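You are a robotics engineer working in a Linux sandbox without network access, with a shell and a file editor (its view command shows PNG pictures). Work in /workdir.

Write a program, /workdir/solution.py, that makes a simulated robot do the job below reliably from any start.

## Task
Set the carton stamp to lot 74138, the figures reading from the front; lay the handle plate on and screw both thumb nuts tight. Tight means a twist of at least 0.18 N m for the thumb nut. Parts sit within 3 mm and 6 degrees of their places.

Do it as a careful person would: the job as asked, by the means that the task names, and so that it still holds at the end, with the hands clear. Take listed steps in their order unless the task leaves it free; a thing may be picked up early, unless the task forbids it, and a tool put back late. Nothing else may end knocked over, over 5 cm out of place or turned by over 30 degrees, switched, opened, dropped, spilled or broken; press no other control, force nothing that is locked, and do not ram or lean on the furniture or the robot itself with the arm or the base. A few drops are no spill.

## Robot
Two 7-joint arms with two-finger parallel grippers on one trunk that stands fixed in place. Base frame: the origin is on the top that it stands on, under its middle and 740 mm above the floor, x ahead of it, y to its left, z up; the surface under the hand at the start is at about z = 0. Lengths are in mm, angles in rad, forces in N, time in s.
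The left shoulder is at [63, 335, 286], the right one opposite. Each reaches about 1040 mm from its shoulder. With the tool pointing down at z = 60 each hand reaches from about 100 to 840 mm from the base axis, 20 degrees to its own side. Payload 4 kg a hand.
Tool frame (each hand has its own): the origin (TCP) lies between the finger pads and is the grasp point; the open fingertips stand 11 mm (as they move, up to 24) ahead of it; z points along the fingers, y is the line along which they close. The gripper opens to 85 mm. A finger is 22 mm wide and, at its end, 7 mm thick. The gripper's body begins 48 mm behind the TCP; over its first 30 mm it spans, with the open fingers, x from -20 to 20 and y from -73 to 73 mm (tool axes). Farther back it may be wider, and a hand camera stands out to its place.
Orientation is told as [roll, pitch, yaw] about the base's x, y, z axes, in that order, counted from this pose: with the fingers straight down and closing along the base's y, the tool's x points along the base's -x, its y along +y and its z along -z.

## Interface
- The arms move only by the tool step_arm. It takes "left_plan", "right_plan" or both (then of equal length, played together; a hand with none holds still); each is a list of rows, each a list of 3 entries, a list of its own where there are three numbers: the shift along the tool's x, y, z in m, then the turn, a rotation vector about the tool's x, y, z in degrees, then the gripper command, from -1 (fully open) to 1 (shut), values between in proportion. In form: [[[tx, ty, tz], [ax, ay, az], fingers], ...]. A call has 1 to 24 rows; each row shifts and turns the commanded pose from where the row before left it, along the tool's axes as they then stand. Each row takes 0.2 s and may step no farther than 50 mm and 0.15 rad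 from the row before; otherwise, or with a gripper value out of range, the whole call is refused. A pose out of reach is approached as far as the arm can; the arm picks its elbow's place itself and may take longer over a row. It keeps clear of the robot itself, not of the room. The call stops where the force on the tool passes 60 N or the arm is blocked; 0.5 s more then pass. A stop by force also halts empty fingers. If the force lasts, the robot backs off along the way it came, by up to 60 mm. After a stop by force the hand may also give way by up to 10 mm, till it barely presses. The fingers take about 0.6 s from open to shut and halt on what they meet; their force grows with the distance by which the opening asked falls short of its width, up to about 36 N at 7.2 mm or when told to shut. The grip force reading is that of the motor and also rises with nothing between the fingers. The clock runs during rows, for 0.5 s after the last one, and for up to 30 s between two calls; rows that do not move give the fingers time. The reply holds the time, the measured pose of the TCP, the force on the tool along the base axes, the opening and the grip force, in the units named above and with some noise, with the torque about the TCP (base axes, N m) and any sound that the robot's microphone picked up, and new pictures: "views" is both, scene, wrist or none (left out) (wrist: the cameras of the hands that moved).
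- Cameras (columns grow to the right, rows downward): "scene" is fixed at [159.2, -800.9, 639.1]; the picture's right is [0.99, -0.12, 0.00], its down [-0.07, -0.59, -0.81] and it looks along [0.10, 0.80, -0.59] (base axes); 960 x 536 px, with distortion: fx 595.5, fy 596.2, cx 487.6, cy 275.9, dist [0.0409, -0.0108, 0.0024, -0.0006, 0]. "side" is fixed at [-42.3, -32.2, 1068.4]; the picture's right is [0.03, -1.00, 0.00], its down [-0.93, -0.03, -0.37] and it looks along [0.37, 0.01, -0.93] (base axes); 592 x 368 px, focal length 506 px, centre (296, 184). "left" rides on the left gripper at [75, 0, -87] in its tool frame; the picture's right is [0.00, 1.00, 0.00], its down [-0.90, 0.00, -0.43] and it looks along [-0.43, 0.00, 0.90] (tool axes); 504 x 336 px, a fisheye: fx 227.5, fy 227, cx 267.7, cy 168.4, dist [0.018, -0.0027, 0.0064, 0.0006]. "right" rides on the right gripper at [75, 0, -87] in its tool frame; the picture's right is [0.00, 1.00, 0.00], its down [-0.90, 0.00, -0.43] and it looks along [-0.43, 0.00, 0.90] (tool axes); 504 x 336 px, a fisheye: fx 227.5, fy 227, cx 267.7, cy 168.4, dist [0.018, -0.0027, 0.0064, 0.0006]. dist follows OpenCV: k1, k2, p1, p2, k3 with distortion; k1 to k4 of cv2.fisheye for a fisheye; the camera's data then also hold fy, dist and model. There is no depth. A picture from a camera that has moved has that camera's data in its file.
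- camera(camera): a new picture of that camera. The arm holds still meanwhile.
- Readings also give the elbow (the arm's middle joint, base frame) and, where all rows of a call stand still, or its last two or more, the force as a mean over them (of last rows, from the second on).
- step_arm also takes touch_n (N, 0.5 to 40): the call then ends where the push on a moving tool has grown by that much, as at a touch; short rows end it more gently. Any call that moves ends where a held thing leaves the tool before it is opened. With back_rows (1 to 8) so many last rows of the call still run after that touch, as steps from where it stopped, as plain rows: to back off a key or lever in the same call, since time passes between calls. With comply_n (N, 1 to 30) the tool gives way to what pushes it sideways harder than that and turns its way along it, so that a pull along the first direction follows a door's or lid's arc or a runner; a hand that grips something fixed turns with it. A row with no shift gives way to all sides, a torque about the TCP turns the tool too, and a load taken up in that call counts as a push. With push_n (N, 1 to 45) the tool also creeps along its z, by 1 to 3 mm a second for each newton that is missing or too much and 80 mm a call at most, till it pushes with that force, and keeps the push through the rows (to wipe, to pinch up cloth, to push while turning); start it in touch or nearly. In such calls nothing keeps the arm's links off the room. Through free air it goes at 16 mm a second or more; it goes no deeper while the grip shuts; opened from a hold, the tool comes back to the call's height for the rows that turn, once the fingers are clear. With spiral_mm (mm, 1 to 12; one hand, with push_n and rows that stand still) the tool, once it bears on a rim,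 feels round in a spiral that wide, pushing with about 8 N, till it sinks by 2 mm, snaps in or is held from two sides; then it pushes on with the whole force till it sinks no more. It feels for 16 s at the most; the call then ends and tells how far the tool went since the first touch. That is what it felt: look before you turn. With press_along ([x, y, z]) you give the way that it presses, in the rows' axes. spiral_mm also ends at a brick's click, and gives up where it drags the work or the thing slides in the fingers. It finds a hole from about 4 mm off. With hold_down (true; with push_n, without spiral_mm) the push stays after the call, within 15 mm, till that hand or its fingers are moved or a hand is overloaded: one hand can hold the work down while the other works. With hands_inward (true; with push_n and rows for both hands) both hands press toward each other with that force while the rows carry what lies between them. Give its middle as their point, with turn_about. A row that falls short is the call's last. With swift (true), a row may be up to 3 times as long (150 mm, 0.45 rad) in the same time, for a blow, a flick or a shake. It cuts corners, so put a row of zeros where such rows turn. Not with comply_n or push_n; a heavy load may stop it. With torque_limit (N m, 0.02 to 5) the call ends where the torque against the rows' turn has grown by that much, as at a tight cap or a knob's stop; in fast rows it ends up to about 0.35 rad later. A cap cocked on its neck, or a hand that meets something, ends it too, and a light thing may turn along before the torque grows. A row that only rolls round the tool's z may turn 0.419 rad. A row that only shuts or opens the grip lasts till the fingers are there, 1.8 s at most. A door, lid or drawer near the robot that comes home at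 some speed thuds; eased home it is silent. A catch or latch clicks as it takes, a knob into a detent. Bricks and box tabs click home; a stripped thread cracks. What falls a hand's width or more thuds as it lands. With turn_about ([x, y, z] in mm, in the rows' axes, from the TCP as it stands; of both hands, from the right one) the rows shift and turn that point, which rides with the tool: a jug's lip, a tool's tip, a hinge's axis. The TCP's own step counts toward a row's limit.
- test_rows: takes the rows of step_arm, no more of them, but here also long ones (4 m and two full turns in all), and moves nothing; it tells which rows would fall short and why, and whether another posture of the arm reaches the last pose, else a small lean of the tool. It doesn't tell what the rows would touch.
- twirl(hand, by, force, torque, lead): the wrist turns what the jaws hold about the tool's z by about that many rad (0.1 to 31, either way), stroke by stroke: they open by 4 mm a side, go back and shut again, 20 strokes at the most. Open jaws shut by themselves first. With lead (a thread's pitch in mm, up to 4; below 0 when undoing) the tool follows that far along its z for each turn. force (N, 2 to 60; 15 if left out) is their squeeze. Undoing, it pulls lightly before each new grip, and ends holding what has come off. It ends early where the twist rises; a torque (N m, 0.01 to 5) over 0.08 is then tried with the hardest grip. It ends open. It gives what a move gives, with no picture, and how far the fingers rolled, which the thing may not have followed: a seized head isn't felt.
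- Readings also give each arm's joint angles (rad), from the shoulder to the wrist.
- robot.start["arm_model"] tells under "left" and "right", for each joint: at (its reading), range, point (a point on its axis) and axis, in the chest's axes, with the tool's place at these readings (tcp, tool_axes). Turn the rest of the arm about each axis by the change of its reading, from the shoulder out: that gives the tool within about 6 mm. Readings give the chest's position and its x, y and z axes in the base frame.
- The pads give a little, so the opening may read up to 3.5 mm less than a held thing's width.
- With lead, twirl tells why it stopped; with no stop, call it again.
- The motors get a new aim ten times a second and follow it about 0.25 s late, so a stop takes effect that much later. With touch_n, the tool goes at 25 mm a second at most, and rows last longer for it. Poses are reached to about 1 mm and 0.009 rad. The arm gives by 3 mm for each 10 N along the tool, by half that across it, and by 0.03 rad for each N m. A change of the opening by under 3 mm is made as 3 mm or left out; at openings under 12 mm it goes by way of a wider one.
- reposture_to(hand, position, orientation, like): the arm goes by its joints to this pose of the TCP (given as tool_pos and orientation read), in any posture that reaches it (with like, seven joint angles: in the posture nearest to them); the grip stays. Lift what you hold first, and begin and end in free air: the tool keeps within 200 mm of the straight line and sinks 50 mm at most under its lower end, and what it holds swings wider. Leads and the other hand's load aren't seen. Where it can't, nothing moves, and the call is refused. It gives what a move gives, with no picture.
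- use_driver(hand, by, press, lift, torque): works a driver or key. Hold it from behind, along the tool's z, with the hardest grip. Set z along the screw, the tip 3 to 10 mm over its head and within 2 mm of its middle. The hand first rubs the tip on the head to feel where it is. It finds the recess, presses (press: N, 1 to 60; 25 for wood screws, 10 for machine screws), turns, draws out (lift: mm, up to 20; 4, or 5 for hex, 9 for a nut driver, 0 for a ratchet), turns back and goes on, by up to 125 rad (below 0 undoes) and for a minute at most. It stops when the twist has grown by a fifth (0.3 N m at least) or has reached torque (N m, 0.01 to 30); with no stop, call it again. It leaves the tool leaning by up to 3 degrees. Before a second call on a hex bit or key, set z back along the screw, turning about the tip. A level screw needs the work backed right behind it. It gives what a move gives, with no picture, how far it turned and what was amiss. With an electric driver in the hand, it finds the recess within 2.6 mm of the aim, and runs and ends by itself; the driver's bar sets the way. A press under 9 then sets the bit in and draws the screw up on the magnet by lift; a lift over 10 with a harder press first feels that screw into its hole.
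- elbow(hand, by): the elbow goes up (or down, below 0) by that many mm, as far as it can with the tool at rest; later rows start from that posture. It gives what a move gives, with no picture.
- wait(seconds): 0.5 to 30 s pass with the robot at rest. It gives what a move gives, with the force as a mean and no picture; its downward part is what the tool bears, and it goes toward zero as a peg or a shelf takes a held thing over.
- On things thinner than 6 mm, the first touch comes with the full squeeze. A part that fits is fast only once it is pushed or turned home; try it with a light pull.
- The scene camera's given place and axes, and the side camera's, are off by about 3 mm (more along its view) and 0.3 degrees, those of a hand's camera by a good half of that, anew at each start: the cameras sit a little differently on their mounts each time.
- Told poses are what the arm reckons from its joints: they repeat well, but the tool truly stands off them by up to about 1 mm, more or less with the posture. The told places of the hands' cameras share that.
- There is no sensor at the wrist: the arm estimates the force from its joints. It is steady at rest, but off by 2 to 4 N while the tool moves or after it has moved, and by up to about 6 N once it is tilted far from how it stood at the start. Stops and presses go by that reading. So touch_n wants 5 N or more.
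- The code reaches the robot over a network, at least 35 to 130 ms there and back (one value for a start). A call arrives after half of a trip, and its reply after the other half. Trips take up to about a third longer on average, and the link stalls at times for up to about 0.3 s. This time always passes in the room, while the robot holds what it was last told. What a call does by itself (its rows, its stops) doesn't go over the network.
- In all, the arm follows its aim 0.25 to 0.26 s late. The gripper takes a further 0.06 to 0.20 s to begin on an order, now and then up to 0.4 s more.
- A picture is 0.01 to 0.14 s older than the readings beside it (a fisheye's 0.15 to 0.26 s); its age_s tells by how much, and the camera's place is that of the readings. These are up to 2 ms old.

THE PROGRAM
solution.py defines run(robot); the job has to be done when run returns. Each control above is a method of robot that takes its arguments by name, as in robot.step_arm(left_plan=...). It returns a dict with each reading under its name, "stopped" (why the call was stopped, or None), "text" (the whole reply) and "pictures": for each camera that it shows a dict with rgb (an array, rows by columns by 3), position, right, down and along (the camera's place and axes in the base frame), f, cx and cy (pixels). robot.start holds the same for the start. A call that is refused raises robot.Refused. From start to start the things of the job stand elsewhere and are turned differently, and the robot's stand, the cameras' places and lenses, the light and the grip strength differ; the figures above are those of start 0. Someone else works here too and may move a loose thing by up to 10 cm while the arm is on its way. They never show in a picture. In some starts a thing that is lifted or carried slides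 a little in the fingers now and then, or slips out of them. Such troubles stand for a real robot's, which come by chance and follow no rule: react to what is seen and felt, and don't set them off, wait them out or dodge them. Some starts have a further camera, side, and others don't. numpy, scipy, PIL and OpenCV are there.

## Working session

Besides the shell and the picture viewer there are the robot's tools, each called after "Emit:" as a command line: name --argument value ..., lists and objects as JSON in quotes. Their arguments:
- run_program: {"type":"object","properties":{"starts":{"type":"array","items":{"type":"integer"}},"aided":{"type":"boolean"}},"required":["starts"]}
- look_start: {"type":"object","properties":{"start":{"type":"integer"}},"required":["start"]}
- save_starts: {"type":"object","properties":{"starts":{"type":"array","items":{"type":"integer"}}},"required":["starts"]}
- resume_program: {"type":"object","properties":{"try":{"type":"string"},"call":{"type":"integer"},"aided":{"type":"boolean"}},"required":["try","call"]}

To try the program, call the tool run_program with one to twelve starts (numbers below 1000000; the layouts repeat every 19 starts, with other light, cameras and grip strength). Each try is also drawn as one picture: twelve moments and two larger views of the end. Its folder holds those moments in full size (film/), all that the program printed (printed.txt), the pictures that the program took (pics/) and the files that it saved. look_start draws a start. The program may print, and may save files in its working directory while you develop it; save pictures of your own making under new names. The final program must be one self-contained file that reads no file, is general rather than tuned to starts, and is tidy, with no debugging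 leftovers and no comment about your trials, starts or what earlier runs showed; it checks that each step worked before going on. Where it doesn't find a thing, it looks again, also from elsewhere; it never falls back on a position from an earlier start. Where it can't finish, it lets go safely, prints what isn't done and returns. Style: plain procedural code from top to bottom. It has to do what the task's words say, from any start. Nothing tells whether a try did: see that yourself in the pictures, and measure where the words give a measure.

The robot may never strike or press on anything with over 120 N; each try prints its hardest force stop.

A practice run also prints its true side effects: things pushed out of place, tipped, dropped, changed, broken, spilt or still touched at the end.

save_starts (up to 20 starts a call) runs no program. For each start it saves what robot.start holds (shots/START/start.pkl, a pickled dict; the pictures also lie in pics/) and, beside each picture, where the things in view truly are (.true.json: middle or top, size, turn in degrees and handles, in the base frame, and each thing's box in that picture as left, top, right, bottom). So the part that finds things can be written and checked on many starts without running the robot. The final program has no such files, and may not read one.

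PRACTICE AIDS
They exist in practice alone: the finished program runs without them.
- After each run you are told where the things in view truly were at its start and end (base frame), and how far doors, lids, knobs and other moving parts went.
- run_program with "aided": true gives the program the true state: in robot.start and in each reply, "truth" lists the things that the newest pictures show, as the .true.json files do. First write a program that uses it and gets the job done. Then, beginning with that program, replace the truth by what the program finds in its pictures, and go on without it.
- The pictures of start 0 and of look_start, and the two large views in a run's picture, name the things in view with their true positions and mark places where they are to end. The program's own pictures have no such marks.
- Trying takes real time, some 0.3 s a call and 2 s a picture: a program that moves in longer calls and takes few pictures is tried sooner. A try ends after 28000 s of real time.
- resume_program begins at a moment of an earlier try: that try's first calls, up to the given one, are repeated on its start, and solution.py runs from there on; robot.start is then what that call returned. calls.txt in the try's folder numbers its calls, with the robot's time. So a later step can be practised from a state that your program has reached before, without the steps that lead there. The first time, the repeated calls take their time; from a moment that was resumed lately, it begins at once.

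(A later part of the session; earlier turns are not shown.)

```bash
cd /workdir; sed -n 345,470p dev/p1_motion.py
```

```text
def row_between(hand, here, there):
    step = inverse(here) @ there
    return [(step[:3, 3] / 1000).tolist(), np.degrees(rotvec(step[:3, :3])).tolist(), state[hand]["grip"]]


def rows_along(hand, path, stride):
    """Rows of step_arm that lead through the poses, and the pose after each row."""
    rows, reached, here = [], [], state[hand]["aim"]
    for goal in path:
        distance, angle = apart(here, goal)
        for there in glide(here, goal, max(1, int(np.ceil(max(distance / stride, angle / 0.14))))):
            rows.append(row_between(hand, here, there))
            reached.append(there)
            here = there
    return rows, reached


def follow(hand, path, stride=45.0, **options):
    """Lead the tool through the poses; returns why it stopped early, or None."""
    rows, reached = rows_along(hand, path, stride)
    for first in range(0, len(rows), 24):
        reply = state["robot"].step_arm(**{hand + "_plan": rows[first:first + 24]}, **options)
        if note(hand, reply, reached[first:first + 24][-1])["stopped"]:
            return reply["stopped"]
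    return None


def move(hand, path, stride=45.0, **options):
    """Lead the tool through free air."""
    stopped = follow(hand, path, stride, **options)
    if not stopped and apart(tool_of(hand), path[-1])[0] > 4:
        note(hand, state["robot"].wait(seconds=1), path[-1])
    if stopped or apart(tool_of(hand), path[-1])[0] > 8:
        raise Trouble(f"the {hand} hand did not get where it was sent ({stopped or 'it fell short'})")


def steered(hand, goal):
    """The pose to aim at for a near goal, allowing for how far the tool now stands off its aim."""
    return state[hand]["aim"] @ inverse(tool_of(hand)) @ goal


def fingers(hand, gap):
    state[hand]["grip"] = float(np.clip(1 - 2 * gap / FULL_GAP, -1, 1))
    follow(hand, [state[hand]["aim"]])


def reachable(hand, path):
    """Ask the robot whether it can follow the poses from where it stands."""
    stops = [state[hand]["aim"], *path[np.unique(np.linspace(0, len(path) - 1, 24).round().astype(int))]]
    rows = [row_between(hand, here, there) for here, there in zip(stops, stops[1:])]
    return "fall short" not in state["robot"].test_rows(**{hand + "_plan": rows})["text"]


def route(corners, long_way=False, stride=45.0, turn=0.13):
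    """Closely spaced poses through the corners, the first left out."""
    legs = []
    for a, b in zip(corners, corners[1:]):
        distance, angle = apart(a, b)
        turning = long_way and angle > 0.8
        steps = int(np.ceil(max(distance / stride, (2 * np.pi - angle if turning else angle) / turn)))
        legs += list(glide(a, b, steps, turning)) if distance > 0.01 or angle > 1e-4 else []
    return np.array(legs or [corners[-1]])


def swing_is_clear(hand, start, end):
    """Whether the arm keeps well off everything when its joints go straight from one posture to another."""
    joints = np.linspace(start, end, 60)
    tools = forward(hand, joints)[0]
    gaps = np.minimum(hand_clearance(tools, FULL_GAP, obstacles(hand)), arm_clearance(hand, joints) + 5)
    stays_high = tools[:, 2, 3].min() > min(tools[0, 2, 3] - 1, 130)
    return stays_high and (gaps > np.minimum(gaps[0] - 3 + np.arange(len(gaps)), 20)).all()


def swing(hand, joints):
    """Move the joints straight to a posture, by halves if the tool would stray far from a straight line."""
    start, half, goal = forward(hand, np.linspace(joints_of(hand), joints, 3))[0]
    if np.linalg.norm((start + goal - 2 * half)[:3, 3]) > 300:
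        return swing(hand, (joints_of(hand) + joints) / 2) and swing(hand, joints)
    angles = Rotation.from_matrix(goal[:3, :3] @ DOWN).as_euler("xyz")
    try:
        reply = state["robot"].reposture_to(hand=hand, position=goal[:3, 3].tolist(), orientation=angles.tolist(),
                                            like=[float(angle) for angle in joints])
    except state["robot"].Refused:
        return False
    return not note(hand, reply, goal)["stopped"] and np.abs(joints_of(hand) - joints).max() < 0.5


def bowed(hand, path):
    """The path, pushed outward where the wrist would pass too near the arm's own column."""
    span = wrist_span(hand, path)[0] * [1, 1, 0]
    radius = np.linalg.norm(span, axis=1)
    push = np.maximum(np.minimum(np.linspace(radius[0], radius[-1], len(path)), 300) - radius, 0)
    return pose(place=unit(span) * push[:, None]) @ path


def keeps_clear(hand, way, gap, load):
    """Whether the hand and its load keep well off everything on a way; toward its ends they may come nearer."""
    way = np.concatenate([way[:1], route(way, stride=10, turn=0.06)])
    gaps = hand_clearance(way, gap, obstacles(hand), load)
    sideways = np.linalg.norm(np.diff(way[:, :2, 3], axis=0), axis=1) + 60 * apart(way[:-1], way[1:])[1]
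    gone = np.r_[0, np.cumsum(sideways)]
    least = np.minimum(gaps[0] + 0.12 * gone, max(gaps[-1], 2) + 0.12 * (gone[-1] - gone))
    return bool((gaps > np.minimum(least - 1.5, 18)).all())


def climbed(hand, frame, height, gap, load):
    """The pose at that height to which the tool best rises: straight above, or aside where that keeps it clearer."""
    asides = np.vstack([np.zeros(3)] + [ring(span, 0, sides=12) for span in (80, 160, 260)])
    tops = pose(place=asides) @ lifted(frame, height)
    gaps = hand_clearance(np.linspace(frame[None], tops, 8), gap, obstacles(hand), load)
    needed = np.linspace(min(gaps[0, 0] - 0.5, 20), 22, 8)[:, None]
    return tops[np.argmax(np.minimum(gaps - needed, 0).min(0) - np.linalg.norm(asides, axis=1) / 200)]


def retreats(hand, joints, gap):
    """Postures in the free air that the empty hand can take from a posture, each with the way there."""
    here, eased = forward(hand, [joints, np.r_[joints[:6], np.clip(joints[6], -2.6, 2.6)]])[0]
    if here[2, 3] > 600:
        yield joints, here[None]
        return
    homeward = state[hand]["arm"]["points"][0] * [0, 0.3, 0] + 340 * X
    for first, height, share in RETREATS:
        corner = climbed(hand, here, first, gap, NO_LOAD)
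        end = lifted(pose(eased[:3, :3], corner[:3, 3] + share * (homeward - corner[:3, 3]) * [1, 1, 0]), height)
        way = np.concatenate([[here], route([here, corner, end])])
```

```bash
cd /workdir; cat dev/p3_shapes.py
```

```text
# ---------------------------------------------------------------- shapes, and fitting them to pictures

def cuboid(width, depth, bottom, top, x=0.0, y=0.0):
    corners = itertools.product((x - width / 2, x + width / 2), (y - depth / 2, y + depth / 2), (bottom, top))
    return np.array(list(corners))


def ring(diameter, z, x=0.0, y=0.0, sides=24):
    angles = np.arange(sides) * 2 * np.pi / sides
    return np.column_stack([x + diameter / 2 * np.cos(angles), y + diameter / 2 * np.sin(angles), np.full(sides, z)])


def lathe(*profile, x=0.0, y=0.0):
    """The corners of a round body, from its (diameter, z) pairs."""
    return np.vstack([ring(diameter, z, x, y) for diameter, z in profile])


def oblong(width, depth, z, x=0.0, y=0.0):
    return cuboid(width, depth, z, z, x, y)[[0, 4, 6, 2]]


def along_edge(a, b, normals, spacing):
    """Rows of point, direction, the two face normals and length, for pieces of an edge."""
    count = max(1, round(np.linalg.norm(b - a) / spacing))
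    return [np.r_[a + (b - a) * (i + 0.5) / count, unit(b - a), normals[0], normals[1], np.linalg.norm(b - a) / count]
            for i in range(count)]


def make_shape(parts, outlines=(), spacing=3.0, outline_paint=None):
    """A shape from convex parts (corners, paint) and flat outlines drawn on it, counter-clockwise from outside."""
    edges, patches, paints, planes = [], [], [], []
    for corners, paint in parts:
        hull = ConvexHull(corners)
        normals = hull.equations[:, :3]
        planes.append(np.unique(hull.equations.round(5), axis=0).astype(np.float32))
        for i, (triangle, neighbours) in enumerate(zip(hull.simplices, hull.neighbors)):
            for k, j in enumerate(neighbours):
                if i < j and normals[i] @ normals[j] < 0.9999:
                    edges += along_edge(*corners[np.delete(triangle, k)], normals[[i, j]], spacing)
        triangles = corners[hull.simplices]
        sides = triangles[:, 1:] - triangles[:, :1]
        areas = np.linalg.norm(np.cross(sides[:, 0], sides[:, 1]), axis=1) / 2
        order = np.lexsort(normals.round(3).T)
        count = int(areas.sum() / (1.6 * spacing) ** 2) + 12
        which = order[np.searchsorted(np.cumsum(areas[order]), (np.arange(count) + 0.5) * areas.sum() / count)]
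        shares = np.outer(np.arange(count) + 0.5, [0.7548777, 0.5698403]) % 1
        shares = np.where(shares.sum(1, keepdims=True) > 1, 1 - shares, shares)
        points = triangles[which, 0] + np.einsum("ns,nsi->ni", shares, sides[which])
        patches.append(np.column_stack([points, normals[which], np.full(count, areas.sum() / count)]))
        paints += [paint] * count
    for corners in outlines:
        normal = unit(np.cross(corners[1] - corners[0], corners[2] - corners[1]))
        for a, b in zip(corners, np.roll(corners, -1, 0)):
            edges += along_edge(a, b, (normal, normal), spacing)
            if outline_paint:
                patches.append(np.r_[(a + corners.mean(0)) / 2, normal, 25])
                paints.append(outline_paint)
    edges, patches = np.array(edges), np.vstack(patches)
    bare = ~inside(planes, patches[:, :3] + 0.3 * patches[:, 3:6])
    edges = edges[~inside(planes, edges[:, :3] + 0.1 * (edges[:, 6:9] + edges[:, 9:12]))]
    return dict(edges=edges, patches=patches[bare], paints=np.array(paints)[bare], planes=planes,
                corners=[corners for corners, _ in parts])


def inside(planes, points):
    return np.any([(points @ part[:, :3].T + part[:, 3]).max(-1) < 0 for part in planes], 0)


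def shows(shape, edges, eye):
    """Whether an eye (or each of many) in the shape's frame sees each piece of edge as an outline or a crease."""
    sights = (edges[:, :3] - eye).astype(np.float32)
    one, two = -(unit(sights) * edges[:, 6:9]).sum(-1), -(unit(sights) * edges[:, 9:12]).sum(-1)
    sharp = (edges[:, 6:9] * edges[:, 9:12]).sum(1)
    sharp = (sharp < 0.6) | (sharp > 0.9999)
    shown = ((one * two < 0) | (sharp & (np.minimum(one, two) > 0.15))) & (np.maximum(one, two) > 0.15 * sharp)
    sights, eyes = sights[shown], np.broadcast_to(eye, sights.shape)[shown].astype(np.float32)
    hidden = np.zeros(len(sights), bool)
    for part in shape["planes"]:
        speed = part[:, :3] @ sights.T + 1e-9
        crossing = -(part[:, :3] @ eyes.T + part[:, 3:] + 0.2) / speed
        enter, leave = np.where(speed < 0, crossing, -np.inf).max(0), np.where(speed > 0, crossing, np.inf).min(0)
        hidden |= (enter < leave) & (enter < 1) & (leave > 0)
    shown[shown] = ~hidden
    return shown


def sample(image, pixels):
    flat = pixels.reshape(len(pixels), -1, 2).astype(np.float32)
    return cv2.remap(image, flat, None, cv2.INTER_LINEAR).reshape(pixels.shape[:-1] + image.shape[2:])


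def seen_edges(shape, frame, view, screens):
    """The pieces of edge that a view shows of the shape in that pose."""
    eye = view["camera"][:3, 3]
    edges = shape["edges"][shows(shape, shape["edges"], spot(inverse(frame), eye))]
    if not len(edges):
        return edges
    points = carry(frame, edges[:, :3])
    return edges[~blocked(eye, points, screens) & (sample(view["open"], project(view, points)) > 0.99)]


def edge_offsets(shape, frame, view, reach, screens=()):
    """The visible pieces of edge, their points and normals, and the offset and strength of the picture's edges."""
    edges = seen_edges(shape, frame, view, screens)
    if not len(edges):
        return edges, edges[:, :3], edges[:, :2], edges[:, 0], edges[:, 0]
    points = carry(frame, edges[:, :3])
    pixels = project(view, points)
    along = project(view, points + edges[:, 3:6] @ frame[:3, :3].T * 0.1) - pixels
    length = np.linalg.norm(along, axis=1) * 10 * edges[:, 12]
    along = unit(along)
    across = along[:, ::-1] * [-1, 1]
    steps = np.arange(-reach - 1, reach + 1.1, 0.5)
    grid = pixels[:, None, None] + steps[:, None, None] * across[:, None, None]
    grid = grid + np.array([[-1], [0], [1]]) * along[:, None, None]
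    printed = edges[:, 2, None, None] > shape.get("print_above", np.inf)
    profile = np.where(printed, sample(view["unprinted"], grid).mean(2), sample(view["smooth"], grid).mean(2))
    slopes = np.linalg.norm(profile[:, 2:] - profile[:, :-2], axis=2)
    peaks = (slopes[:, 1:-1] >= slopes[:, 2:]) & (slopes[:, 1:-1] >= slopes[:, :-2])
    contrast = slopes[:, 1:-1] / (profile[:, 2:-2].mean(2) + 25)
    strength = peaks * contrast ** 2 / (contrast ** 2 + 0.08 ** 2)
    best = (strength * np.exp(-(steps[2:-2] / reach) ** 2 / 1.5)).argmax(1)
    before, peak, after = (slopes[np.arange(len(best)), best + i] for i in range(3))
    offsets = steps[2:-2][best] + np.clip(0.25 * (after - before) / (2 * peak - before - after + 1e-6), -0.25, 0.25)
    return edges, points, across, offsets, strength[np.arange(len(best)), best] * np.minimum(length, 6)


def motion_rates(view, points, across, frame):
    """How fast the points cross their edges in the picture as the frame shifts along and turns about its own axes."""
    pixels = project(view, points)
    rates = np.column_stack([((project(view, points + 0.01 * axis) - pixels) * across).sum(1) * 100
                             for axis in frame[:3, :3].T])
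    return np.hstack([rates, np.cross(carry(inverse(frame), points), rates)])


def align(shape, frame, views, reaches=(4, 3, 2, 2, 1.5, 1.5), slack=(30, 30, 30, 1, 1, 1), screens=(), axes=np.eye(3)):
    """Fit a shape's edges to the pictures; slack tells how far it may be off along and about the given axes.

    Returns the pose and the share of the edges' length that is found in the pictures."""
    first, basis = frame, np.kron(np.eye(2), axes.T @ frame[:3, :3])
    stiffness = basis.T / np.square(slack) @ basis
    for reach in reaches:
        away = inverse(first) @ frame
        matrix, pull = stiffness, -stiffness @ np.r_[away[:3, 3], rotvec(away[:3, :3])]
        found = total = 0
        for view in views:
            edges, points, across, offsets, strength = edge_offsets(shape, frame, view, reach, screens)
            weights = 0.1 * strength / (1 + (3 * offsets / reach) ** 2)
            rates = motion_rates(view, points, across, frame)
            matrix, pull = matrix + rates.T * weights @ rates, pull + rates.T @ (weights * offsets)
            found += (strength * np.exp(-offsets ** 2)).sum()
            scale = view["focal"][0] / np.linalg.norm(np.vstack([frame[:3, 3], points]) - view["camera"][:3, 3], axis=1)
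            total += max(np.minimum(edges[:, 12] * scale[1:], 6).sum(), 90 * scale[0])
        step = np.linalg.solve(matrix, pull)
        frame = frame @ pose(rot(step[3:]), step[:3])
    return frame, found / total


def calibrate(hand, views):
    """Find how the camera really sits on its hand from where it sees the open finger pads."""
    outline = np.array([(9.6, 50.1, 1), (9.6, 50.1, 8.8), (9.6, 42.1, 8.8), (-9.6, 42.1, 8.8), (-9.6, 42.1, -21)])
    edges = []
    for line in (outline, outline * [1, -1, 1]):
        for a, b in zip(line, line[1:]):
            edges += along_edge(a, b, (-Z, -Z), 1.5)
    pads = dict(edges=np.array(edges), planes=[])
    own = [dict(view, camera=NOMINAL_MOUNT, open=np.ones_like(view["open"])) for view in views]
    fits = [align(pads, shift(*guess), own, (5, 4, 3, 2, 1.5, 1.5), (5, 5, 5, 1e-4, 1e-4, 1e-4))
            for guess in itertools.product((-3, 0, 3), repeat=3)]
    state[hand]["mount"] = inverse(max(fits, key=lambda fit: fit[1])[0]) @ NOMINAL_MOUNT
    for view in views:
        view["camera"] = view["tool"] @ state[hand]["mount"]


def paint_score(shape, frames, views):
    """For many poses of a shape, how well the pictures show its paints where its faces would be."""
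    patches, channel = shape["patches"], np.array([PAINTS.index(paint) for paint in shape["paints"]])
    points = carry(frames, patches[:, :3]).astype(np.float32)
    normals = (patches[:, 3:6] @ np.swapaxes(frames[:, :3, :3], 1, 2)).astype(np.float32)
    doubt = 0.25 + 0.75 * normals[..., 2].clip(0)  # upright faces take on the table's colour
    total = 0
    for view in views:
        facing = np.einsum("hpi,hpi->hp", unit(view["camera"][:3, 3].astype(np.float32) - points), normals).clip(0)
        height, width = view["open"].shape
        column, row = np.moveaxis(project(view, points).round().astype(int).clip(0, (width - 1, height - 1)), 2, 0)
        match = view["paints"][row, column, channel]
        total = total + (facing * np.where(match < 0, 1.4 * doubt * match, match)) @ patches[:, 6]
    return total / len(views) / (patches[:, 6].sum() / 4)


def lowest(shape, frames):
    """The height of a shape's lowest corner in each pose."""
    return (frames[..., 2, :3] @ np.vstack(shape["corners"]).T).min(-1) + frames[..., 2, 3]


def outline_score(shape, frames, views):
    """For many poses of a shape, the share of its visible edges at which the pictures change in colour."""
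    edges, total = shape["edges"][::len(shape["edges"]) // 90 + 1], 0
    points, onward = carry(frames, edges[:, :3]), carry(frames, edges[:, :3] + 0.1 * edges[:, 3:6])
    for view in views:
        shown = shows(shape, edges, spot(inverse(frames), view["camera"][:3, 3])[:, None]) * edges[:, 12]
        pixels = project(view, points)
        across = unit(project(view, onward) - pixels)[..., ::-1] * [-1.5, 1.5]
        one, two = sample(view["smooth"], pixels + across), sample(view["smooth"], pixels - across)
        contrast = np.linalg.norm(one - two, axis=2) / ((one + two).mean(2) / 2 + 25)
        shown *= sample(view["open"], pixels)
        total = total + (shown * contrast ** 2 / (contrast ** 2 + 0.25 ** 2)).sum(1) / np.maximum(shown.sum(1), 30)
    return total / len(views)


def search(shape, frames, views, step, turn):
    """From many guesses, climb to the two distinct poses that suit the pictures' paints and edges best."""
    random = np.random.default_rng(0)
    frames = frames[np.argsort(-paint_score(shape, frames, views))[:200]]
    scores = paint_score(shape, frames, views) + 2 * outline_score(shape, frames, views)
    for keep, scale in ((50, 1), (36, 1), (26, 0.8), (18, 0.6), (14, 0.5), (10, 0.4), (8, 0.3), (8, 0.2)):
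        best = np.argsort(-scores)[:keep]
        frames, scores = frames[best], scores[best]
        trials = np.repeat(frames, 8, 0)
        trials[:, :3, 3] += random.normal(size=(len(trials), 3)) * step * scale
        trials[:, :3, :3] = rot(random.normal(size=(len(trials), 3)) * turn * scale) @ trials[:, :3, :3]
        trials[:, 2, 3] -= np.minimum(lowest(shape, trials) + 1, 0)
        tried = (paint_score(shape, trials, views) + 2 * outline_score(shape, trials, views)).reshape(-1, 8)
        better = np.flatnonzero(tried.max(1) > scores)
        frames[better], scores[better] = trials[8 * better + tried[better].argmax(1)], tried[better].max(1)
    frames = frames[np.argsort(-scores)]
    distinct = (apart(frames, frames[0])[0] > step) | (frames[:, :3, 2] @ frames[0, :3, 2] < 0.97)
    return [frames[0], *frames[distinct][:1]]
```

```bash
cd /workdir; cat dev/p4_things.py
```

```text
# ---------------------------------------------------------------- the things of the job

SLOT_PITCH, STUD_SPAN, HOLDER_TOP = 21.0, 80.0, 28.0
THREAD_PITCH, THREAD_LENGTH, NUT_SEAT = 1.25, 7.5, 61.2
SEATS = dict(  # in the holder's frame; a nut's is where it rests on the start of the thread
    type=pose(place=[(SLOT_PITCH * i, 0, -1.5) for i in range(-2, 3)]), plate=shift(0, 0, 50)[None],
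    nut=pose(place=[(x, 0, NUT_SEAT + THREAD_LENGTH - HOLDER_TOP) for x in (-STUD_SPAN, STUD_SPAN)]))
LEAFLET_SLOPE = pose(about(X, np.radians(60.5)))
SHAPES = dict(
    type=dict(make_shape([(cuboid(19.3, 25.7, 1.8, 19.4), "ivory"), (cuboid(15.2, 19.6, -17.6, 1.8), "ivory"),
                          (cuboid(14.2, 18.2, -19.4, -17.6), "red")]), print_above=2),
    nut=make_shape([(lathe((27.8, -3.5), (27.8, 7.5)), "dark"), (lathe((19, -7.5), (19, -3.5)), "dark")],
                   [ring(8, 7.5, sides=12), ring(8, -7.5, sides=12)[::-1]], outline_paint="bore"),
    plate=make_shape([(cuboid(192, 26.2, -32, -24.3), "steel"), (lathe((21, -24.3), (17.5, -10)), "red"),
                      (lathe((17.5, -10), (17.5, -5), (30, 10), (32, 17), (30.4, 24), (22, 30), (10, 32)), "red")],
                     [ring(8.2, z, x, sides=12)[::way]
                      for x in (-STUD_SPAN, STUD_SPAN) for z, way in ((-24.3, 1), (-32, -1))], spacing=4),
    holder=make_shape([(cuboid(192, 36.2, -5, 0), "steel")],
                      [oblong(16.5, 20.4, 0, SLOT_PITCH * i) for i in range(-2, 3)]),
    cradle=make_shape([(cuboid(236, 96, 0, 23), "blue")], spacing=6),
    board=make_shape([(cuboid(210, 150, 0, 8), "slate")], spacing=6),
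    rack=make_shape([(cuboid(210, 130, 0, 8), "slate"), (cuboid(192, 112, 8, 22), "wood")], spacing=6),
    leaflet=make_shape([(carry(LEAFLET_SLOPE, cuboid(420, 305, -1, 0, y=152.5)), "paper")], spacing=12))
FIGURES = {  # the middle lines of the printed strokes
    "0": [[(0, 7.6), (-2.6, 6.5), (-3.6, 3), (-3.6, -0.5), (-2.6, -4), (0, -5),
           (2.6, -4), (3.6, -0.5), (3.6, 3), (2.6, 6.5), (0, 7.6)]],
    "1": [[(-3.3, 5), (0.5, 7.6), (0.5, -4.7)], [(-3.8, -4.7), (4.2, -4.7)]],
    "2": [[(-3.6, 5), (-2.3, 7), (0, 7.6), (2.6, 6.8), (3.5, 4.5), (2, 2), (-2, -1.5), (-3.7, -4.7), (4, -4.7)]],
    "3": [[(-3.5, 5.2), (-2, 7.2), (0, 7.6), (2.6, 7), (3.5, 4.7), (2.3, 2.3), (-0.5, 1.5)],
          [(-0.5, 1.5), (2.7, 0.6), (3.9, -2), (2.7, -4.4), (0, -5), (-2.4, -4.4), (-3.7, -2.5)]],
    "4": [[(2.4, -5.2), (2.4, 7.8), (-4.3, -1.9), (4.6, -1.9)]],
    "5": [[(3.5, 7.5), (-2.9, 7.5), (-3.3, 1.6), (0.5, 3.2), (3, 2), (3.9, -1),
           (2.8, -4.2), (0, -5), (-2.3, -4.4), (-3.6, -2.6)]],
    "7": [[(-4, 7.5), (4, 7.5), (0.5, 1.5), (-1, -5.2)]],
    "8": [[(0, 1.6), (-2.7, 2.6), (-3.5, 5), (-2.4, 7.1), (0, 7.7), (2.4, 7.1), (3.5, 5), (2.7, 2.6), (0, 1.6)],
          [(0, 1.6), (-3, 0.5), (-3.9, -2), (-2.7, -4.4), (0, -5.1), (2.7, -4.4), (3.9, -2), (3, 0.5), (0, 1.6)]]}
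LEVEL, RESTING = (20, 20, 1, 1e-3, 1e-3, 0.3), (20, 20, 0.15, 1e-3, 1e-3, 0.5)  # slacks for fitting
BERTHED = dict(type=(3, 3, 0.15, 1e-3, 1e-3, 0.03), nut=(3, 3, 3, 1e-3, 1e-3, 1e-3), plate=(3, 3, 1, 0.01, 0.02, 0.02))
POCKETS = pose(place=list(itertools.product((-75, -25, 25, 75), (-35, 35), [30.6])))  # in the rack's frame
MIDDLE = dict(plate=14, nut=0, type=0)
LOOK_DISTANCE = dict(plate=230, nut=170, type=170)
CELL = 3.0
FLOOR = np.dstack(np.meshgrid(np.arange(0, 850, CELL), np.arange(-800, 800, CELL), indexing="ij"))


def floor_map(views, z):
    """The paints on a level plane and where they are known; the nearer views count more."""
    points, total, weight = np.dstack([FLOOR, np.full(FLOOR.shape[:2], z)]), 0, 0
    for view in views:
        pixels = project(view, points)
        nearness = (400 / np.linalg.norm(points - view["camera"][:3, 3], axis=2))[..., None] ** 4
        total = total + nearness * sample(view["paints"], pixels)
        weight = weight + nearness * sample(view["known"], pixels)[..., None]
    return dict(zip(PAINTS, np.moveaxis(total / (weight + 0.03), 2, 0).astype(np.float32)), known=weight[..., 0] > 0.02)


def matches(paint, size, band, count, hollow=False):
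    """The places and turns at which a map best shows an oblong (or its rim alone) against its surroundings."""
    reach = int((np.hypot(*size) / 2 + band) / CELL) + 1
    offsets = np.dstack(np.meshgrid(*[np.arange(-reach, reach + 1) * CELL] * 2, [0], indexing="ij"))
    yaws, responses = np.linspace(-np.pi, 0, 48 if size[0] > 60 else 4, endpoint=False), []
    for yaw in yaws:
        beyond = (np.abs(offsets @ about(Z, yaw))[..., :2] - np.array(size) / 2).max(2)
        inner, outer = (beyond <= 0) & (beyond > -band), (beyond > 0) & (beyond < band)
        outer |= hollow & (beyond <= -band) & (beyond > -2 * band)
        responses.append(cv2.filter2D(paint, -1, inner / inner.sum() - outer / outer.sum()) / 2)
    return peaks_of(np.max(responses, 0), yaws[np.argmax(responses, 0)], count)


def dark_discs(shade, count):
    """The places at which a map shows a disc of a nut's size that is darker than what lies on every side of it."""
    offsets = np.dstack(np.meshgrid(*[np.arange(-8, 9) * CELL] * 2))
    radius, steps = np.linalg.norm(offsets, axis=2), []
    for angle in np.arange(8) * np.pi / 4:
        sector = np.cos(heading(offsets) - angle) > 0.9
        inner, outer = sector & (np.abs(radius - 9) < 3.5), sector & (np.abs(radius - 20) < 3.5)
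        steps.append(cv2.filter2D(shade, -1, inner / inner.sum() - outer / outer.sum()))
    return peaks_of(np.tanh(4 * np.sort(steps, 0)[:4].mean(0)), np.zeros(shade.shape), count)


def peaks_of(match, yaw, count):
    """So many of the best local peaks of a map, each with its pose."""
    peaks = np.argwhere(match == ndimage.maximum_filter(match, 7))
    peaks = peaks[np.argsort(-match[tuple(peaks.T)])[:count]]
    return [(match[i, j], pose(about(Z, yaw[i, j]), (*FLOOR[i, j], 0))) for i, j in peaks]


def find_furniture(kind, views, guesses):
    """The best of several guesses at a big thing on the table, fitted to the views."""
    fits = [(*align(SHAPES[kind], frame, views, (6, 5, 4, 3, 2, 2, 1.5), LEVEL), match) for match, frame in guesses]
    frame, quality, match = max(fits, key=lambda fit: fit[1] + fit[2])
    dbg(kind, frame[:3, 3], np.degrees(heading(frame[:3, 0])).round(1), np.array([quality, match]), np.array([f[1] + f[2] for f in fits]))
    if quality < 0.25 or match < 0.2:
        raise Trouble(f"the {kind} is not found")
    return frame


def walls(floor):
    """Walls are taken to stand where the table ends, ahead and to the left."""
    wood, boxes = ndimage.binary_opening(floor["wood"] > 0.2, np.ones((5, 5))), []
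    for axis in (0, 1):
        end = FLOOR[..., axis].mean(1 - axis)[np.flatnonzero(wood.sum(1 - axis) * CELL > 90)].max()
        boxes.append(box(np.eye(4), np.eye(3)[axis] * (end + 40) + 500 * Z, 3000 - 2900 * np.eye(3)[axis]))
    return boxes


def footprint(boxes, margin):
    """The cells of the floor map that lie under or near the boxes."""
    points = np.dstack([FLOOR, np.zeros(FLOOR.shape[:2])])
    return np.any([box_distance(points + frame[2, 3] * Z, frame, half) < margin for frame, half in boxes], 0)


def clutter(views):
    """Boxes round whatever else lies on the table."""
    floor = floor_map(views, 30)
    unmapped = ~footprint(world["low"] + world["tall"], 35) & (FLOOR[..., 0] > 60)
    other = floor["known"] & (floor["wood"] < -0.5) & unmapped
    labels, count = ndimage.label(ndimage.binary_opening(other, np.ones((15, 15))))
    cells = [FLOOR[labels == i + 1] for i in range(count)]
    oblongs = [cv2.minAreaRect(part.astype(np.float32)) for part in cells]
    return [box(pose(about(Z, np.radians(angle)), (*centre, 40)), (0, 0, 0), (*size, 80))
            for centre, size, angle in oblongs]


def facing_paint(frame, points, paint, views):
    """Of a pose and its half turn, the one that has the points on that paint."""
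    frames = np.array([frame, frame @ pose(about(Z, np.pi))])
    seen = sum(sample(view["paints"], project(view, carry(frames, points))) for view in views)
    return frames[seen[..., PAINTS.index(paint)].sum(1).argmax()]


def map_furniture(views):
    """Find the cradle with the holder, the rack, the parts board and the leaflet, and note them as obstacles."""
    floor = floor_map(views, 8)
    cradle = find_furniture("cradle", views, matches(floor_map(views, 23)["blue"], (236, 96), 20, 2))
    board = find_furniture("board", views, matches(floor["slate"] * (floor["blue"] < 0.8), (210, 150), 20, 4))
    rack = find_furniture("rack", views, matches(-floor["wood"], (210, 130), 9, 4, hollow=True))
    sheets = [(match, frame @ pose(about(Z, np.pi * (frame[0, 1] < 0))) @ shift(0, -50, 0))
              for match, frame in matches(floor["paper"], (420, 100), 20, 6)]
    leaflet = find_furniture("leaflet", views, sheets)
    holder = max((align(SHAPES["holder"], cradle @ shift(x, y, HOLDER_TOP), views, (3, 2, 2, 1.5), LEVEL)
                  for x, y in itertools.product((-4, 0, 4), repeat=2)), key=lambda fit: fit[1])[0]
    holder[2, 3] = HOLDER_TOP
    holder = facing_paint(holder, oblong(12, 1, 0, y=-15), "red", views)
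    board = facing_paint(board, oblong(110, 36, 18, y=35), "wood", views)
    board[2, 3] = rack[2, 3] = 0
    world.update(holder=holder, rack=rack)
    world["tall"] = [box(leaflet @ LEAFLET_SLOPE, (0, 153, -10), (426, 312, 26)),
                     box(leaflet, (0, 140, 60), (426, 120, 120)), *walls(floor_map(views, 0))]
    world["low"] = [box(holder, (0, 0, -16.5), (236, 96, 23)), box(holder, (0, 0, -8), (192, 36, 16)),
                    box(rack, (0, 0, 4), (210, 130, 8)), box(rack, (0, 0, 11), (192, 112, 22)),
                    box(board, (0, 0, 4), (210, 150, 8))]
    for side in (1, -1):
        world["low"] += [box(holder, (side * STUD_SPAN, 0, 20.5), (7, 7, 41)),
                         box(board, (side * 55, 35, 9), (10, 50, 18)), box(board, (side * 35, -40, 9), (6, 6, 18))]
    for view in views:
        painted(view)
    world["clutter"] = clutter(views)
    world["low"] += world["clutter"]


def thing_boxes(thing):
    frame = thing["frame"]
    if thing["kind"] == "nut":
        return [box(frame @ pose(about(Z, i * np.pi / 3)), (0, 0, 0), (25, 14, 15)) for i in range(3)]
    return [box(frame, (corners.max(0) + corners.min(0)) / 2, np.ptp(corners, axis=0))
            for corners in SHAPES[thing["kind"]]["corners"]]


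def outline_spheres(kind):
    """Points on a thing's edges, as spheres without size."""
    points = SHAPES[kind]["edges"][:, :3]
    return np.pad(points[::len(points) // 70 + 1], ((0, 0), (0, 1)))


def guessed_turns(kind):
    """Ways in which a loose thing may stand, lie or lean."""
    tilts, yaws = dict(type=((0, 40, 90, 135, 180), 18), nut=((0, 20, 45, 90, 180), 8), plate=((0, 90), 24))[kind]
    turns = [about(Z, 2 * np.pi * i / yaws) @ about(axis, np.radians(tilt)) for tilt in tilts for i in range(yaws)
             for axis in ((X, Y) if kind == "type" and tilt % 180 else (X,))
             if tilt % 180 or (i < yaws / 2 and kind != "nut") or i == 0]
    return np.array(turns)


def levelled(frame):
    """The pose with its most nearly upright axis set upright."""
    upright = np.arange(3) == np.abs(frame[2, :3]).argmax()
    up = frame[:3, :3] @ upright * np.sign(frame[2, :3] @ upright)
    turn = rot(unit(np.cross(up, Z)) * np.arccos(min(up[2], 1)))
    return pose(turn @ frame[:3, :3], frame[:3, 3])


def supports(place, radius):
    """The heights at which a thing could rest at that place."""
    found = [(box_distance(np.r_[place[:2], frame[2, 3]], frame, half * [1, 1, 100]), frame[2, 3] + half[2])
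             for frame, half in world["low"]]
    ground = max([0] + [top for distance, top in found if distance < -radius])
    return {ground} | {top for distance, top in found if distance < radius and top > ground}


def among(thing, things):
    return any(thing is other for other in things)


def boxes_of(but=()):
    """The low furniture and the loose things as boxes."""
    return world["low"] + [part for thing in world["things"] if not among(thing, but) for part in thing_boxes(thing)]


def berths(kind, but):
    """The poses in which the rack or the holder would keep a thing of a kind, but for those that are taken."""
    seats = world["holder"] @ SEATS[kind]
    further = dict(type=world["rack"] @ POCKETS, nut=shift(0, 0, -THREAD_LENGTH) @ seats, plate=[])[kind]
    others = [other["frame"] for other in things_of(kind) if other["views"] and not among(other, but)]
    return [berth for berth in [*seats, *further] if all(apart(berth, other)[0] > 11 for other in others)]


def refit(kind, guesses, views, but=()):
    """Fit a loose thing's edges from each guess, both freely and resting level: the best pose and its quality."""
    shape, place, fits = SHAPES[kind], guesses[0][:3, 3], []
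    screens = [(frame, half) for frame, half in boxes_of(but) if box_distance(place, frame, half) < 150]
    for guess in guesses:
        fits.append((*align(shape, guess, views, (5, 4, 3, 2, 2, 1.5), screens=screens), 0.0))
        for level in (levelled(guess), levelled(fits[-1][0])):
            for height in supports(level[:3, 3], 60 if kind == "plate" else 8):
                rise = height - lowest(shape, level)
                if abs(rise) < 8:
                    fit = align(shape, shift(0, 0, rise) @ level, views, (4, 3, 2, 2, 1.5), RESTING, screens)
                    fits.append((*fit, 0.1 if kind == "type" and level[2, 2] > 0.9 else 0.05))
    for berth in berths(kind, but):
        if apart(np.array(guesses), berth)[0].min() < 15:
            fit = align(shape, berth, views, (5, 4, 3, 2, 1.5), BERTHED[kind], screens, berth[:3, :3])
            fits.append((*fit, dict(type=0.2, nut=0.3, plate=0.1)[kind]))
    frames, quality, bonus = (np.array(column) for column in zip(*fits))
    room = clearance(moved_spheres(frames, outline_spheres(kind)), screens)
    unlikely = np.maximum(np.abs(room) - 1.5, 0) * (bonus == 0)
    best = np.argmax(quality + bonus + 0.3 * paint_score(shape, frames, views) - 0.04 * unlikely)
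    return frames[best], quality[best]


def poses_near(kind, place):
    """Guesses at the pose of a loose thing near a place."""
    offsets = np.array(list(itertools.product((-7, 0, 7), repeat=3)))[::1 if kind == "nut" else 2]
    frames = pose(guessed_turns(kind)[:, None], place + offsets).reshape(-1, 4, 4) @ shift(0, 0, -MIDDLE[kind])
    frames[:, 2, 3] -= np.minimum(lowest(SHAPES[kind], frames), 0)
    return frames


def locate(kind, place, views, but=(), guesses=()):
    """The pose of a loose thing near a place, and how well the views agree with it."""
    frames, guesses = poses_near(kind, place), list(guesses)
    stances = np.round(lean(frames) / 0.8)
    for stance in np.unique(stances):
        guesses += search(SHAPES[kind], frames[stances == stance], views, 3, 0.07 if kind == "plate" else 0.15)
    return refit(kind, guesses, views, but)


def middle(thing):
    """The point by which a thing is sought and looked at: the plate's knob, or else its centre."""
    return spot(thing["frame"], (0, 0, MIDDLE[thing["kind"]]))


def showing(views, place, but=()):
    """The views in which a place can be seen, the nearest first."""
    boxes = [part for part in boxes_of(but) if box_distance(place, *part) > 12]
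    views = [view for view in views if sample(view["known"], project(view, place + cuboid(16, 16, 0, 0))).mean() > 0.45
             and not blocked(view["camera"][:3, 3], place, boxes)]
    return sorted(views, key=lambda view: np.linalg.norm(view["camera"][:3, 3] - place))


def shows_well(view, place, kind, but=()):
    """Whether a view is from near by and has all of a thing at that place in sight, away from the picture's rim."""
    sight = place - view["camera"][:3, 3]
    return (np.linalg.norm(sight) < LOOK_DISTANCE[kind] + 65 and unit(sight) @ view["camera"][:3, 2] > 0.65
            and sample(view["open"], project(view, place + cuboid(26, 26, -12, 20))).min() > 0.5
            and bool(showing([view], place, but)))


def blobs(kind, views, near):
    """Places where the views show a patch of a kind's paint and size, with how clearly they do."""
    heights, sunk = dict(type=((20, 39, 50), 15), nut=((13, 21, 36, 70), 5), plate=((22, 45, 66, 98), 10))[kind]
    spots, found = [], []
    for z in heights:
        floor = floor_map(views, z)
        if kind == "nut":
            peaks = dark_discs(floor["shade"], 30)
        elif kind == "plate":
            peaks = matches(floor["red"], (28, 28), 10, 30)
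        else:
            peaks = matches(floor["red"], (15, 15), 10, 30) + matches(floor["ivory"], (20, 20), 10, 30)
        spots += [(match, frame[:3, 3] + (z - sunk) * Z) for match, frame in peaks]
    for match, place in sorted(spots, key=lambda entry: -entry[0]):
        wanted = place[1] > -700 if near is None else np.linalg.norm((place - near)[:2]) < 150
        if match > 0.3 and wanted and all(np.linalg.norm(place - other) > 14 for _, other in found):
            found.append((match, place))
    return found[:40]


def is_taken(place):
    """Whether something that is already known stands at a place."""
    boxes = [part for thing in world["things"] for part in thing_boxes(thing)] + world["tall"] + world["clutter"]
    return min(box_distance(place, *part) for part in boxes) < 4


def sightings(kind, views, count, near=None):
    """So many of the likeliest places of things of a kind that are not yet known, as rough records."""
    shape, rough, found = SHAPES[kind], [], []
    for match, place in blobs(kind, views, near):
        seeing = [] if is_taken(place) else showing(views, place)[:3]
        if seeing:
            paint = paint_score(shape, poses_near(kind, place)[::2], seeing).max()
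            rough.append((match + 0.5 * paint, match, place, seeing))
    for _, match, place, seeing in sorted(rough, key=lambda entry: -entry[0]):
        if len(found) < count + 3 and all(np.linalg.norm(place - middle(thing)) > 20 for thing in found):
            frame, quality = locate(kind, place, seeing)
            paint = paint_score(shape, frame[None], seeing)[0]
            score = match + max(paint, 0.1) * min(quality, 0.55) * 2
            thing = dict(kind=kind, frame=frame, score=score, views=[], figure=None, tries=0)
            is_new = all(np.linalg.norm(middle(thing) - middle(other)) > 18 for other in found)
            if is_new and not is_taken(middle(thing)):
                found.append(thing)
    return sorted(found, key=lambda thing: -thing["score"])[:count]


def figure_picture(strokes):
    """A type's top as it should look, two pixels to the mm."""
    picture = np.zeros((22 * 8 + 4, 15 * 8 + 4), np.float32)
    for line, width in [(line, 17) for line in strokes] + [([(-6.3, -10.2), (6.3, -10.2)], 9)]:
        cv2.polylines(picture, [(np.array(line) * [8, -8] + [62, 82]).astype(np.int32)], False, 1, width)
    return -cv2.GaussianBlur(picture, (0, 0), 5)[2::4, 2::4]


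def read_figure(frame, views):
    """The figure on a type's top (None if it is unclear), and the type's pose with y toward the figure's head."""
    across, down = np.meshgrid(np.arange(-19, 20) / 2, np.arange(-24, 29) / 2)
    face = np.dstack([across, -down, np.full(across.shape, 19.4)])
    frames, scores, weight = (frame, frame @ pose(about(Z, np.pi))), np.zeros((2, len(FIGURES))), 1e-6
    for view in views:
        sight = view["camera"][:3, 3] - frame[:3, 3]
        worth = max(unit(sight) @ frame[:3, 2] - 0.3, 0) * (170 / np.linalg.norm(sight)) ** 2
        if worth and sample(view["open"], project(view, carry(frame, face))).min() > 0.9:
            weight += worth
            for i, turned in enumerate(frames):
                seen = np.log(sample(view["smooth"], project(view, carry(turned, face))).sum(2) + 20)
                ink = -cv2.morphologyEx(seen, cv2.MORPH_BLACKHAT, np.ones((9, 9), np.uint8))
                scores[i] += [worth * cv2.matchTemplate(ink, figure_picture(strokes), cv2.TM_CCOEFF_NORMED).max()
                              for strokes in FIGURES.values()]
    turn, index = np.unravel_index(scores.argmax(), scores.shape)
    second, best = np.sort(scores.ravel())[-2:] / weight
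    dbg("figure", list(FIGURES)[index], np.array([best, second, weight]))
    return list(FIGURES)[index] if best > 0.79 and best > second + 0.05 and weight > 0.2 else None, frames[turn]
```

```bash
cd /workdir; cat dev/p5_seek.py; cat /tmp/t21.py; cat dev/harness.py dev/thaw.py
```

```text
# ---------------------------------------------------------------- finding the things

COUNTS = dict(plate=1, nut=2, type=8)
SURVEY_HEIGHT = 330


def forget(thing):
    world["things"] = [other for other in world["things"] if other is not thing]


def is_known(thing):
    return among(thing, world["things"])


def things_of(kind):
    return [thing for thing in world["things"] if thing["kind"] == kind]


def overview(hand, places, yaw):
    """Views from high above those of the places that the hand can get to."""
    views = []
    for x, y in places:
        tool = pose(about(Z, yaw) @ DOWN, (x, y, SURVEY_HEIGHT))
        if hand_clearance(tool[None], FULL_GAP, obstacles(hand))[0] < 15:
            continue
        for _, _, joints in best_paths(hand, tool[None, None], [0], [FULL_GAP]):
            try:
                go(hand, tool[None], joints, FULL_GAP)
                views.append(snap(hand))
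            except Trouble as trouble:
                print(trouble)
    return views


def survey_anew():
    """Views of the whole table, from other places each time."""
    number = state["surveys"] = state["surveys"] + 1
    views, stagger = [], 45 * (number % 3)
    for hand in sorted(HANDS, key=resting):
        side = 1 if hand == "left" else -1
        rest(OTHER[hand])
        places = [(380 - 110 * ((i + number) % 2), side * (stagger + 130 * i - 40)) for i in range(5)]
        views += overview(hand, places, side * np.pi / 2 * (1 if number % 2 else -1))
    return [painted(view) for view in views]


def survey():
    """Look over the table with both hands, learn the cameras' colours and mounts, and map the furniture."""
    start, views = state["robot"].start, []
    reach = max(tool_of("left")[1, 3], state["left"]["arm"]["points"][0, 1]) + 100
    world["tall"] = [box(np.eye(4), (0, reach + 50, 500), (3000, 100, 3000))]  # until the walls have been seen
    firsts = {hand: view_of(hand, start["pictures"][hand], tool_of(hand), gap_of(hand)) for hand in HANDS}
    for hand, places, yaw in (("right", [(330, -110), (250, -240), (380, -370), (300, -500)], np.pi / 2),
                              ("left", [(330, 300), (250, 170), (380, 40)], -np.pi / 2)):
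        if tool_of(hand)[2, 3] < SURVEY_HEIGHT - 20:
            move(hand, [lifted(state[hand]["aim"], SURVEY_HEIGHT)])
        own = overview(hand, places, yaw) + [firsts[hand]]
        state[hand]["table"] = table_colour(own)
        calibrate(hand, own)
        views += own
    for _ in range(4):
        try:
            map_furniture([painted(view) for view in views])
            return views
        except Trouble as trouble:
            print(trouble)
            views += survey_anew()
    raise Trouble("the stamp's cradle, rack, board and leaflet are not all found")


def screens_round(thing):
    """The boxes that may hide a part of a thing."""
    return [part for part in boxes_of([thing]) if box_distance(thing["frame"][:3, 3], *part) < 150]


def bears_out(view, thing, frame, least):
    """Whether a view shows at least that share of a thing's edges, and its paints, in that pose."""
    shape = SHAPES[thing["kind"]]
    quality = align(shape, frame, [view], (2, 1.5), (1, 1, 1, 0.02, 0.02, 0.02), screens_round(thing))[1]
    paint = paint_score(shape, frame[None], [view])[0]
    dbg("    agree", thing["kind"], frame[:3, 3], round(np.degrees(lean(frame)), 1), np.array([quality, paint]))
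    return quality + 0.1 * max(paint, 0) > least and paint > dict(type=-0.35, nut=0.1, plate=-0.3)[thing["kind"]]


def close_views(thing):
    """The newest few near views that show a thing, no two from the same direction."""
    place, chosen = middle(thing), []
    for view in reversed(world["views"]):
        sight = unit(view["camera"][:3, 3] - place)
        is_new = all(sight @ unit(other["camera"][:3, 3] - place) < 0.9 for other in chosen)
        if is_new and shows_well(view, place, thing["kind"], [thing]):
            chosen.append(view)
    return chosen[:3]


def is_upright(thing):
    return lean(thing["frame"]) < np.radians(50)


def agree_on(thing, views, least):
    """Note the pose and the figure of a thing if the views agree on one."""
    frame = locate(thing["kind"], middle(thing), views, [thing], [thing["frame"]])[0]
    if not all([bears_out(view, thing, frame, least) for view in views]):
        return False
    others = [other for other in things_of(thing["kind"]) if other is not thing and other["views"]]
    if any(apart(other["frame"], frame)[0] < 11 for other in others):
        return False
    figure, frame = read_figure(frame, views) if thing["kind"] == "type" else (None, frame)
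    thing.update(frame=frame, views=views, figure=figure)
    return True


def pin_down(thing):
    """Look at a thing from near by until the views agree on its pose and show its figure; False if they never agree."""
    kind, looks, thing["views"] = thing["kind"], [], []
    while True:
        views = close_views(thing)
        agreed = any(agree_on(thing, views[:count], 0.33 - 0.03 * len(looks)) for count in range(len(views), 1, -1))
        unread = kind == "type" and is_upright(thing) and not thing["figure"]
        if (agreed and not unread) or len(looks) > 3 + bool(thing["views"]):
            return bool(thing["views"])
        try:
            facing = thing["frame"][:3, 2] if agreed else None
            looks.append(look_at(middle(thing), LOOK_DISTANCE[kind], views + looks[-2:], facing, [thing]))
        except Trouble as trouble:
            print(trouble)
            return bool(thing["views"])
        world["views"].append(looks[-1])


def seek_near(thing):
    """Find a thing again that has left its place for another near by; it is forgotten if it is not there."""
    place, world["views"] = middle(thing) * [1, 1, 0], []
    for _ in range(2):
        world["views"].append(look_at(place, 340, world["views"], but=[thing]))
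    forget(thing)
    for other in sightings(thing["kind"], world["views"], 2, place):
        dbg("  near", other["frame"][:3, 3], other["score"])
        thing["frame"] = other["frame"]
        world["things"].append(thing)
        if other["score"] > 0.6 and pin_down(thing):
            return True
        forget(thing)
    return False


def examine(thing):
    """Pin a thing down where it was last seen, or else wherever it has got to near by; False if it is gone."""
    try:
        return (not thing.pop("lost", False) and pin_down(thing)) or seek_near(thing)
    except Trouble as trouble:
        print(trouble)
        return False


def take_stock(views):
    """Find in the views the things that are not known, and examine them."""
    missing = {kind: count - len(things_of(kind)) for kind, count in COUNTS.items() if count > len(things_of(kind))}
    candidates = {}
    for kind, count in missing.items():
        candidates[kind] = sightings(kind, views, count + 2)
        world["things"] += candidates[kind][:count]
    for kind, count in missing.items():
        for thing in candidates[kind]:
            if not is_known(thing):
                if count == 0 or is_taken(middle(thing)):
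                    continue
                world["things"].append(thing)
            count -= examine(thing)
            dbg("stock", kind, thing["frame"][:3, 3], round(np.degrees(lean(thing["frame"]))), thing["figure"], round(thing["score"], 2), bool(thing["views"]))


import sys; sys.path.insert(0,'dev')
from thaw import *
m=source(); D=load('/workdir/runs/018_start105'); S=copy.deepcopy(D['states'][7])
m.dbg=lambda *a:print('  ',*a)
es=views_of(m,D,lambda i,e:i in(64,65)); m.world.update(S['world']); V=[m.painted(e['v']) for e in es]
t=min(m.things_of('type'),key=lambda t:np.linalg.norm(t['frame'][:3,3]-[248,-141,37]))
berth=m.world['holder']@m.SEATS['type'][1]
print(m.locate('type',berth[:3,3]+[0,0,8],V,[t],[berth]))
sh=m.SHAPES['type']; sc=m.screens_round(t)
for F in (m.align(sh,berth,V,(5,4,3,2,1.5),m.BERTHED['type'],sc,berth[:3,:3])[0],t['frame']):
    print(F[:3,3],[m.align(sh,F,[v],(2,1.5),(1,1,1,.02,.02,.02),sc)[1] for v in V],m.paint_score(sh,F[None],V),m.clearance(m.moved_spheres(F[None],m.outline_spheres('type')),sc))
    print([len(m.seen_edges(sh,F,v,sc)) for v in V])
sheet([draw(m,sh,F,v,45,400) for v in V for F in (berth,t['frame'])],'v1.png',4)


# ======== development harness (not part of the final program)
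import pickle as _pk, time as _tm, traceback as _tb
np.set_printoptions(precision=2, suppress=True, linewidth=170)
_LOG = []
import builtins as _bi
_F = open('debug.txt', 'w')
def dbg(*a): _bi.print(*a, file=_F, flush=True)
def print(*a):
    dbg('>>', *a); _SAID.append(' '.join(map(str, a)))
    if _SAID.count(_SAID[-1]) < 3 and 'holder' in world: _STATES.append(_freeze(_SAID[-1]))
_STATES = []
def _freeze(why):
    import copy
    def slim(v): return v and {k: v[k] for k in ("hand","tool","gap","camera")}
    w = {k: v for k, v in world.items() if k not in ('views', 'things')}
    w['things'] = [dict(t, views=[slim(v) for v in t['views']]) for t in world['things']]; w['views'] = []
    st = {h: dict(state[h], thing=state[h]['thing'] and dict(state[h]['thing'], views=[])) for h in HANDS}
    return copy.deepcopy(dict(why=why, call=_W.n, world=w, hands=st, readings={k: v for k, v in state['readings'].items() if k not in ('pictures', 'truth')}))
_keep_at = keep_at
def keep_at(step, tries):
    def logged():
        _STATES.append(_freeze('step')); return step()
    return _keep_at(logged, tries)
_SAID = []
_run, _snap = run, snap
def snap(hand):
    v = _snap(hand)
    _LOG.append(dict(view={k: v[k] for k in ('hand','tool','gap','rgb','focal','centre','dist','camera')}, joints={h: joints_of(h) for h in HANDS}, truth=_W.truth, call=_W.n, time=state["readings"]["time"], tag=_tb.extract_stack()[-2].name))
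    return v
class _W:
    n = 0; truth = None
    def __init__(s, r): s.r = r; s.start = r.start; s.Refused = r.Refused
    def __getattr__(s, name):
        f = getattr(s.r, name)
        def g(**k):
            _W.n += 1
            try: out = f(**k)
            except s.r.Refused as e:
                dbg(f'   [{_W.n}] {name} REFUSED', e, *([k, joints_of(k['hand'])] if 'hand' in k else [])); raise
            if 'truth' in out: _W.truth = out['truth']
            if name == 'test_rows':
                if 'short' in out['text']: dbg(f'   [{_W.n}] test', out['text'][:200])
            elif name != 'camera':
                h = k.get('hand') or ('left' if 'left_plan' in k else 'right' if 'right_plan' in k else 'right')
                extra = {a: b for a, b in k.items() if a not in ('left_plan', 'right_plan', 'hand', 'position', 'orientation', 'like')}
                known = ('left_', 'right_', 'chest', 'time', 'left joints', 'right joints', 'head')
                more = [l for l in out['text'].split('\n') if not l.startswith(known)]
                dbg(f'   [{_W.n}] t={out["time"]} {name} {h[0]} {extra or ""} p={out[h + "_tool_pos"]} o={out[h + "_orientation"]} gap={out[h + "_finger_gap"]} g={out[h + "_grasp_force"]} F={out[h + "_contact_force"]}', *[m[:260] for m in more], *([np.array(out[h + '_joint angles'])] if name in ('twirl', 'reposture_to') else []))
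            return out
        return g
def run(robot):
    t0 = _tm.time()
    try: _run(_W(robot))
    finally:
        _bi.print('real', round(_tm.time() - t0), 'cpu', round(_tm.process_time()), 'MB', __import__('resource').getrusage(0).ru_maxrss // 1024, '|', ' | '.join(_SAID[-2:])[-300:])
        _pk.dump(dict(states=_STATES, log=_LOG, start={k: v for k, v in robot.start.items() if k != 'pictures'}, pictures={h: p for h, p in robot.start.get('pictures', {}).items() if h in HANDS}), open('log.pkl', 'wb'))
import sys; sys.path.insert(0,'/workdir/dev')
from off import *
import copy, itertools
def thaw(m,run,why,nth=0):
    D=load('/workdir/runs/'+run); S=copy.deepcopy([s for s in D['states'] if why in s['why']][nth])
    class R: start=D['start']
    m.begin(R); m.world.update(S['world']); m.state.update(S['hands']); m.state['readings']=S['readings']; m.reachable=lambda *a:True; m.dbg=lambda *a:print('  ',*a)
    return D,S
```

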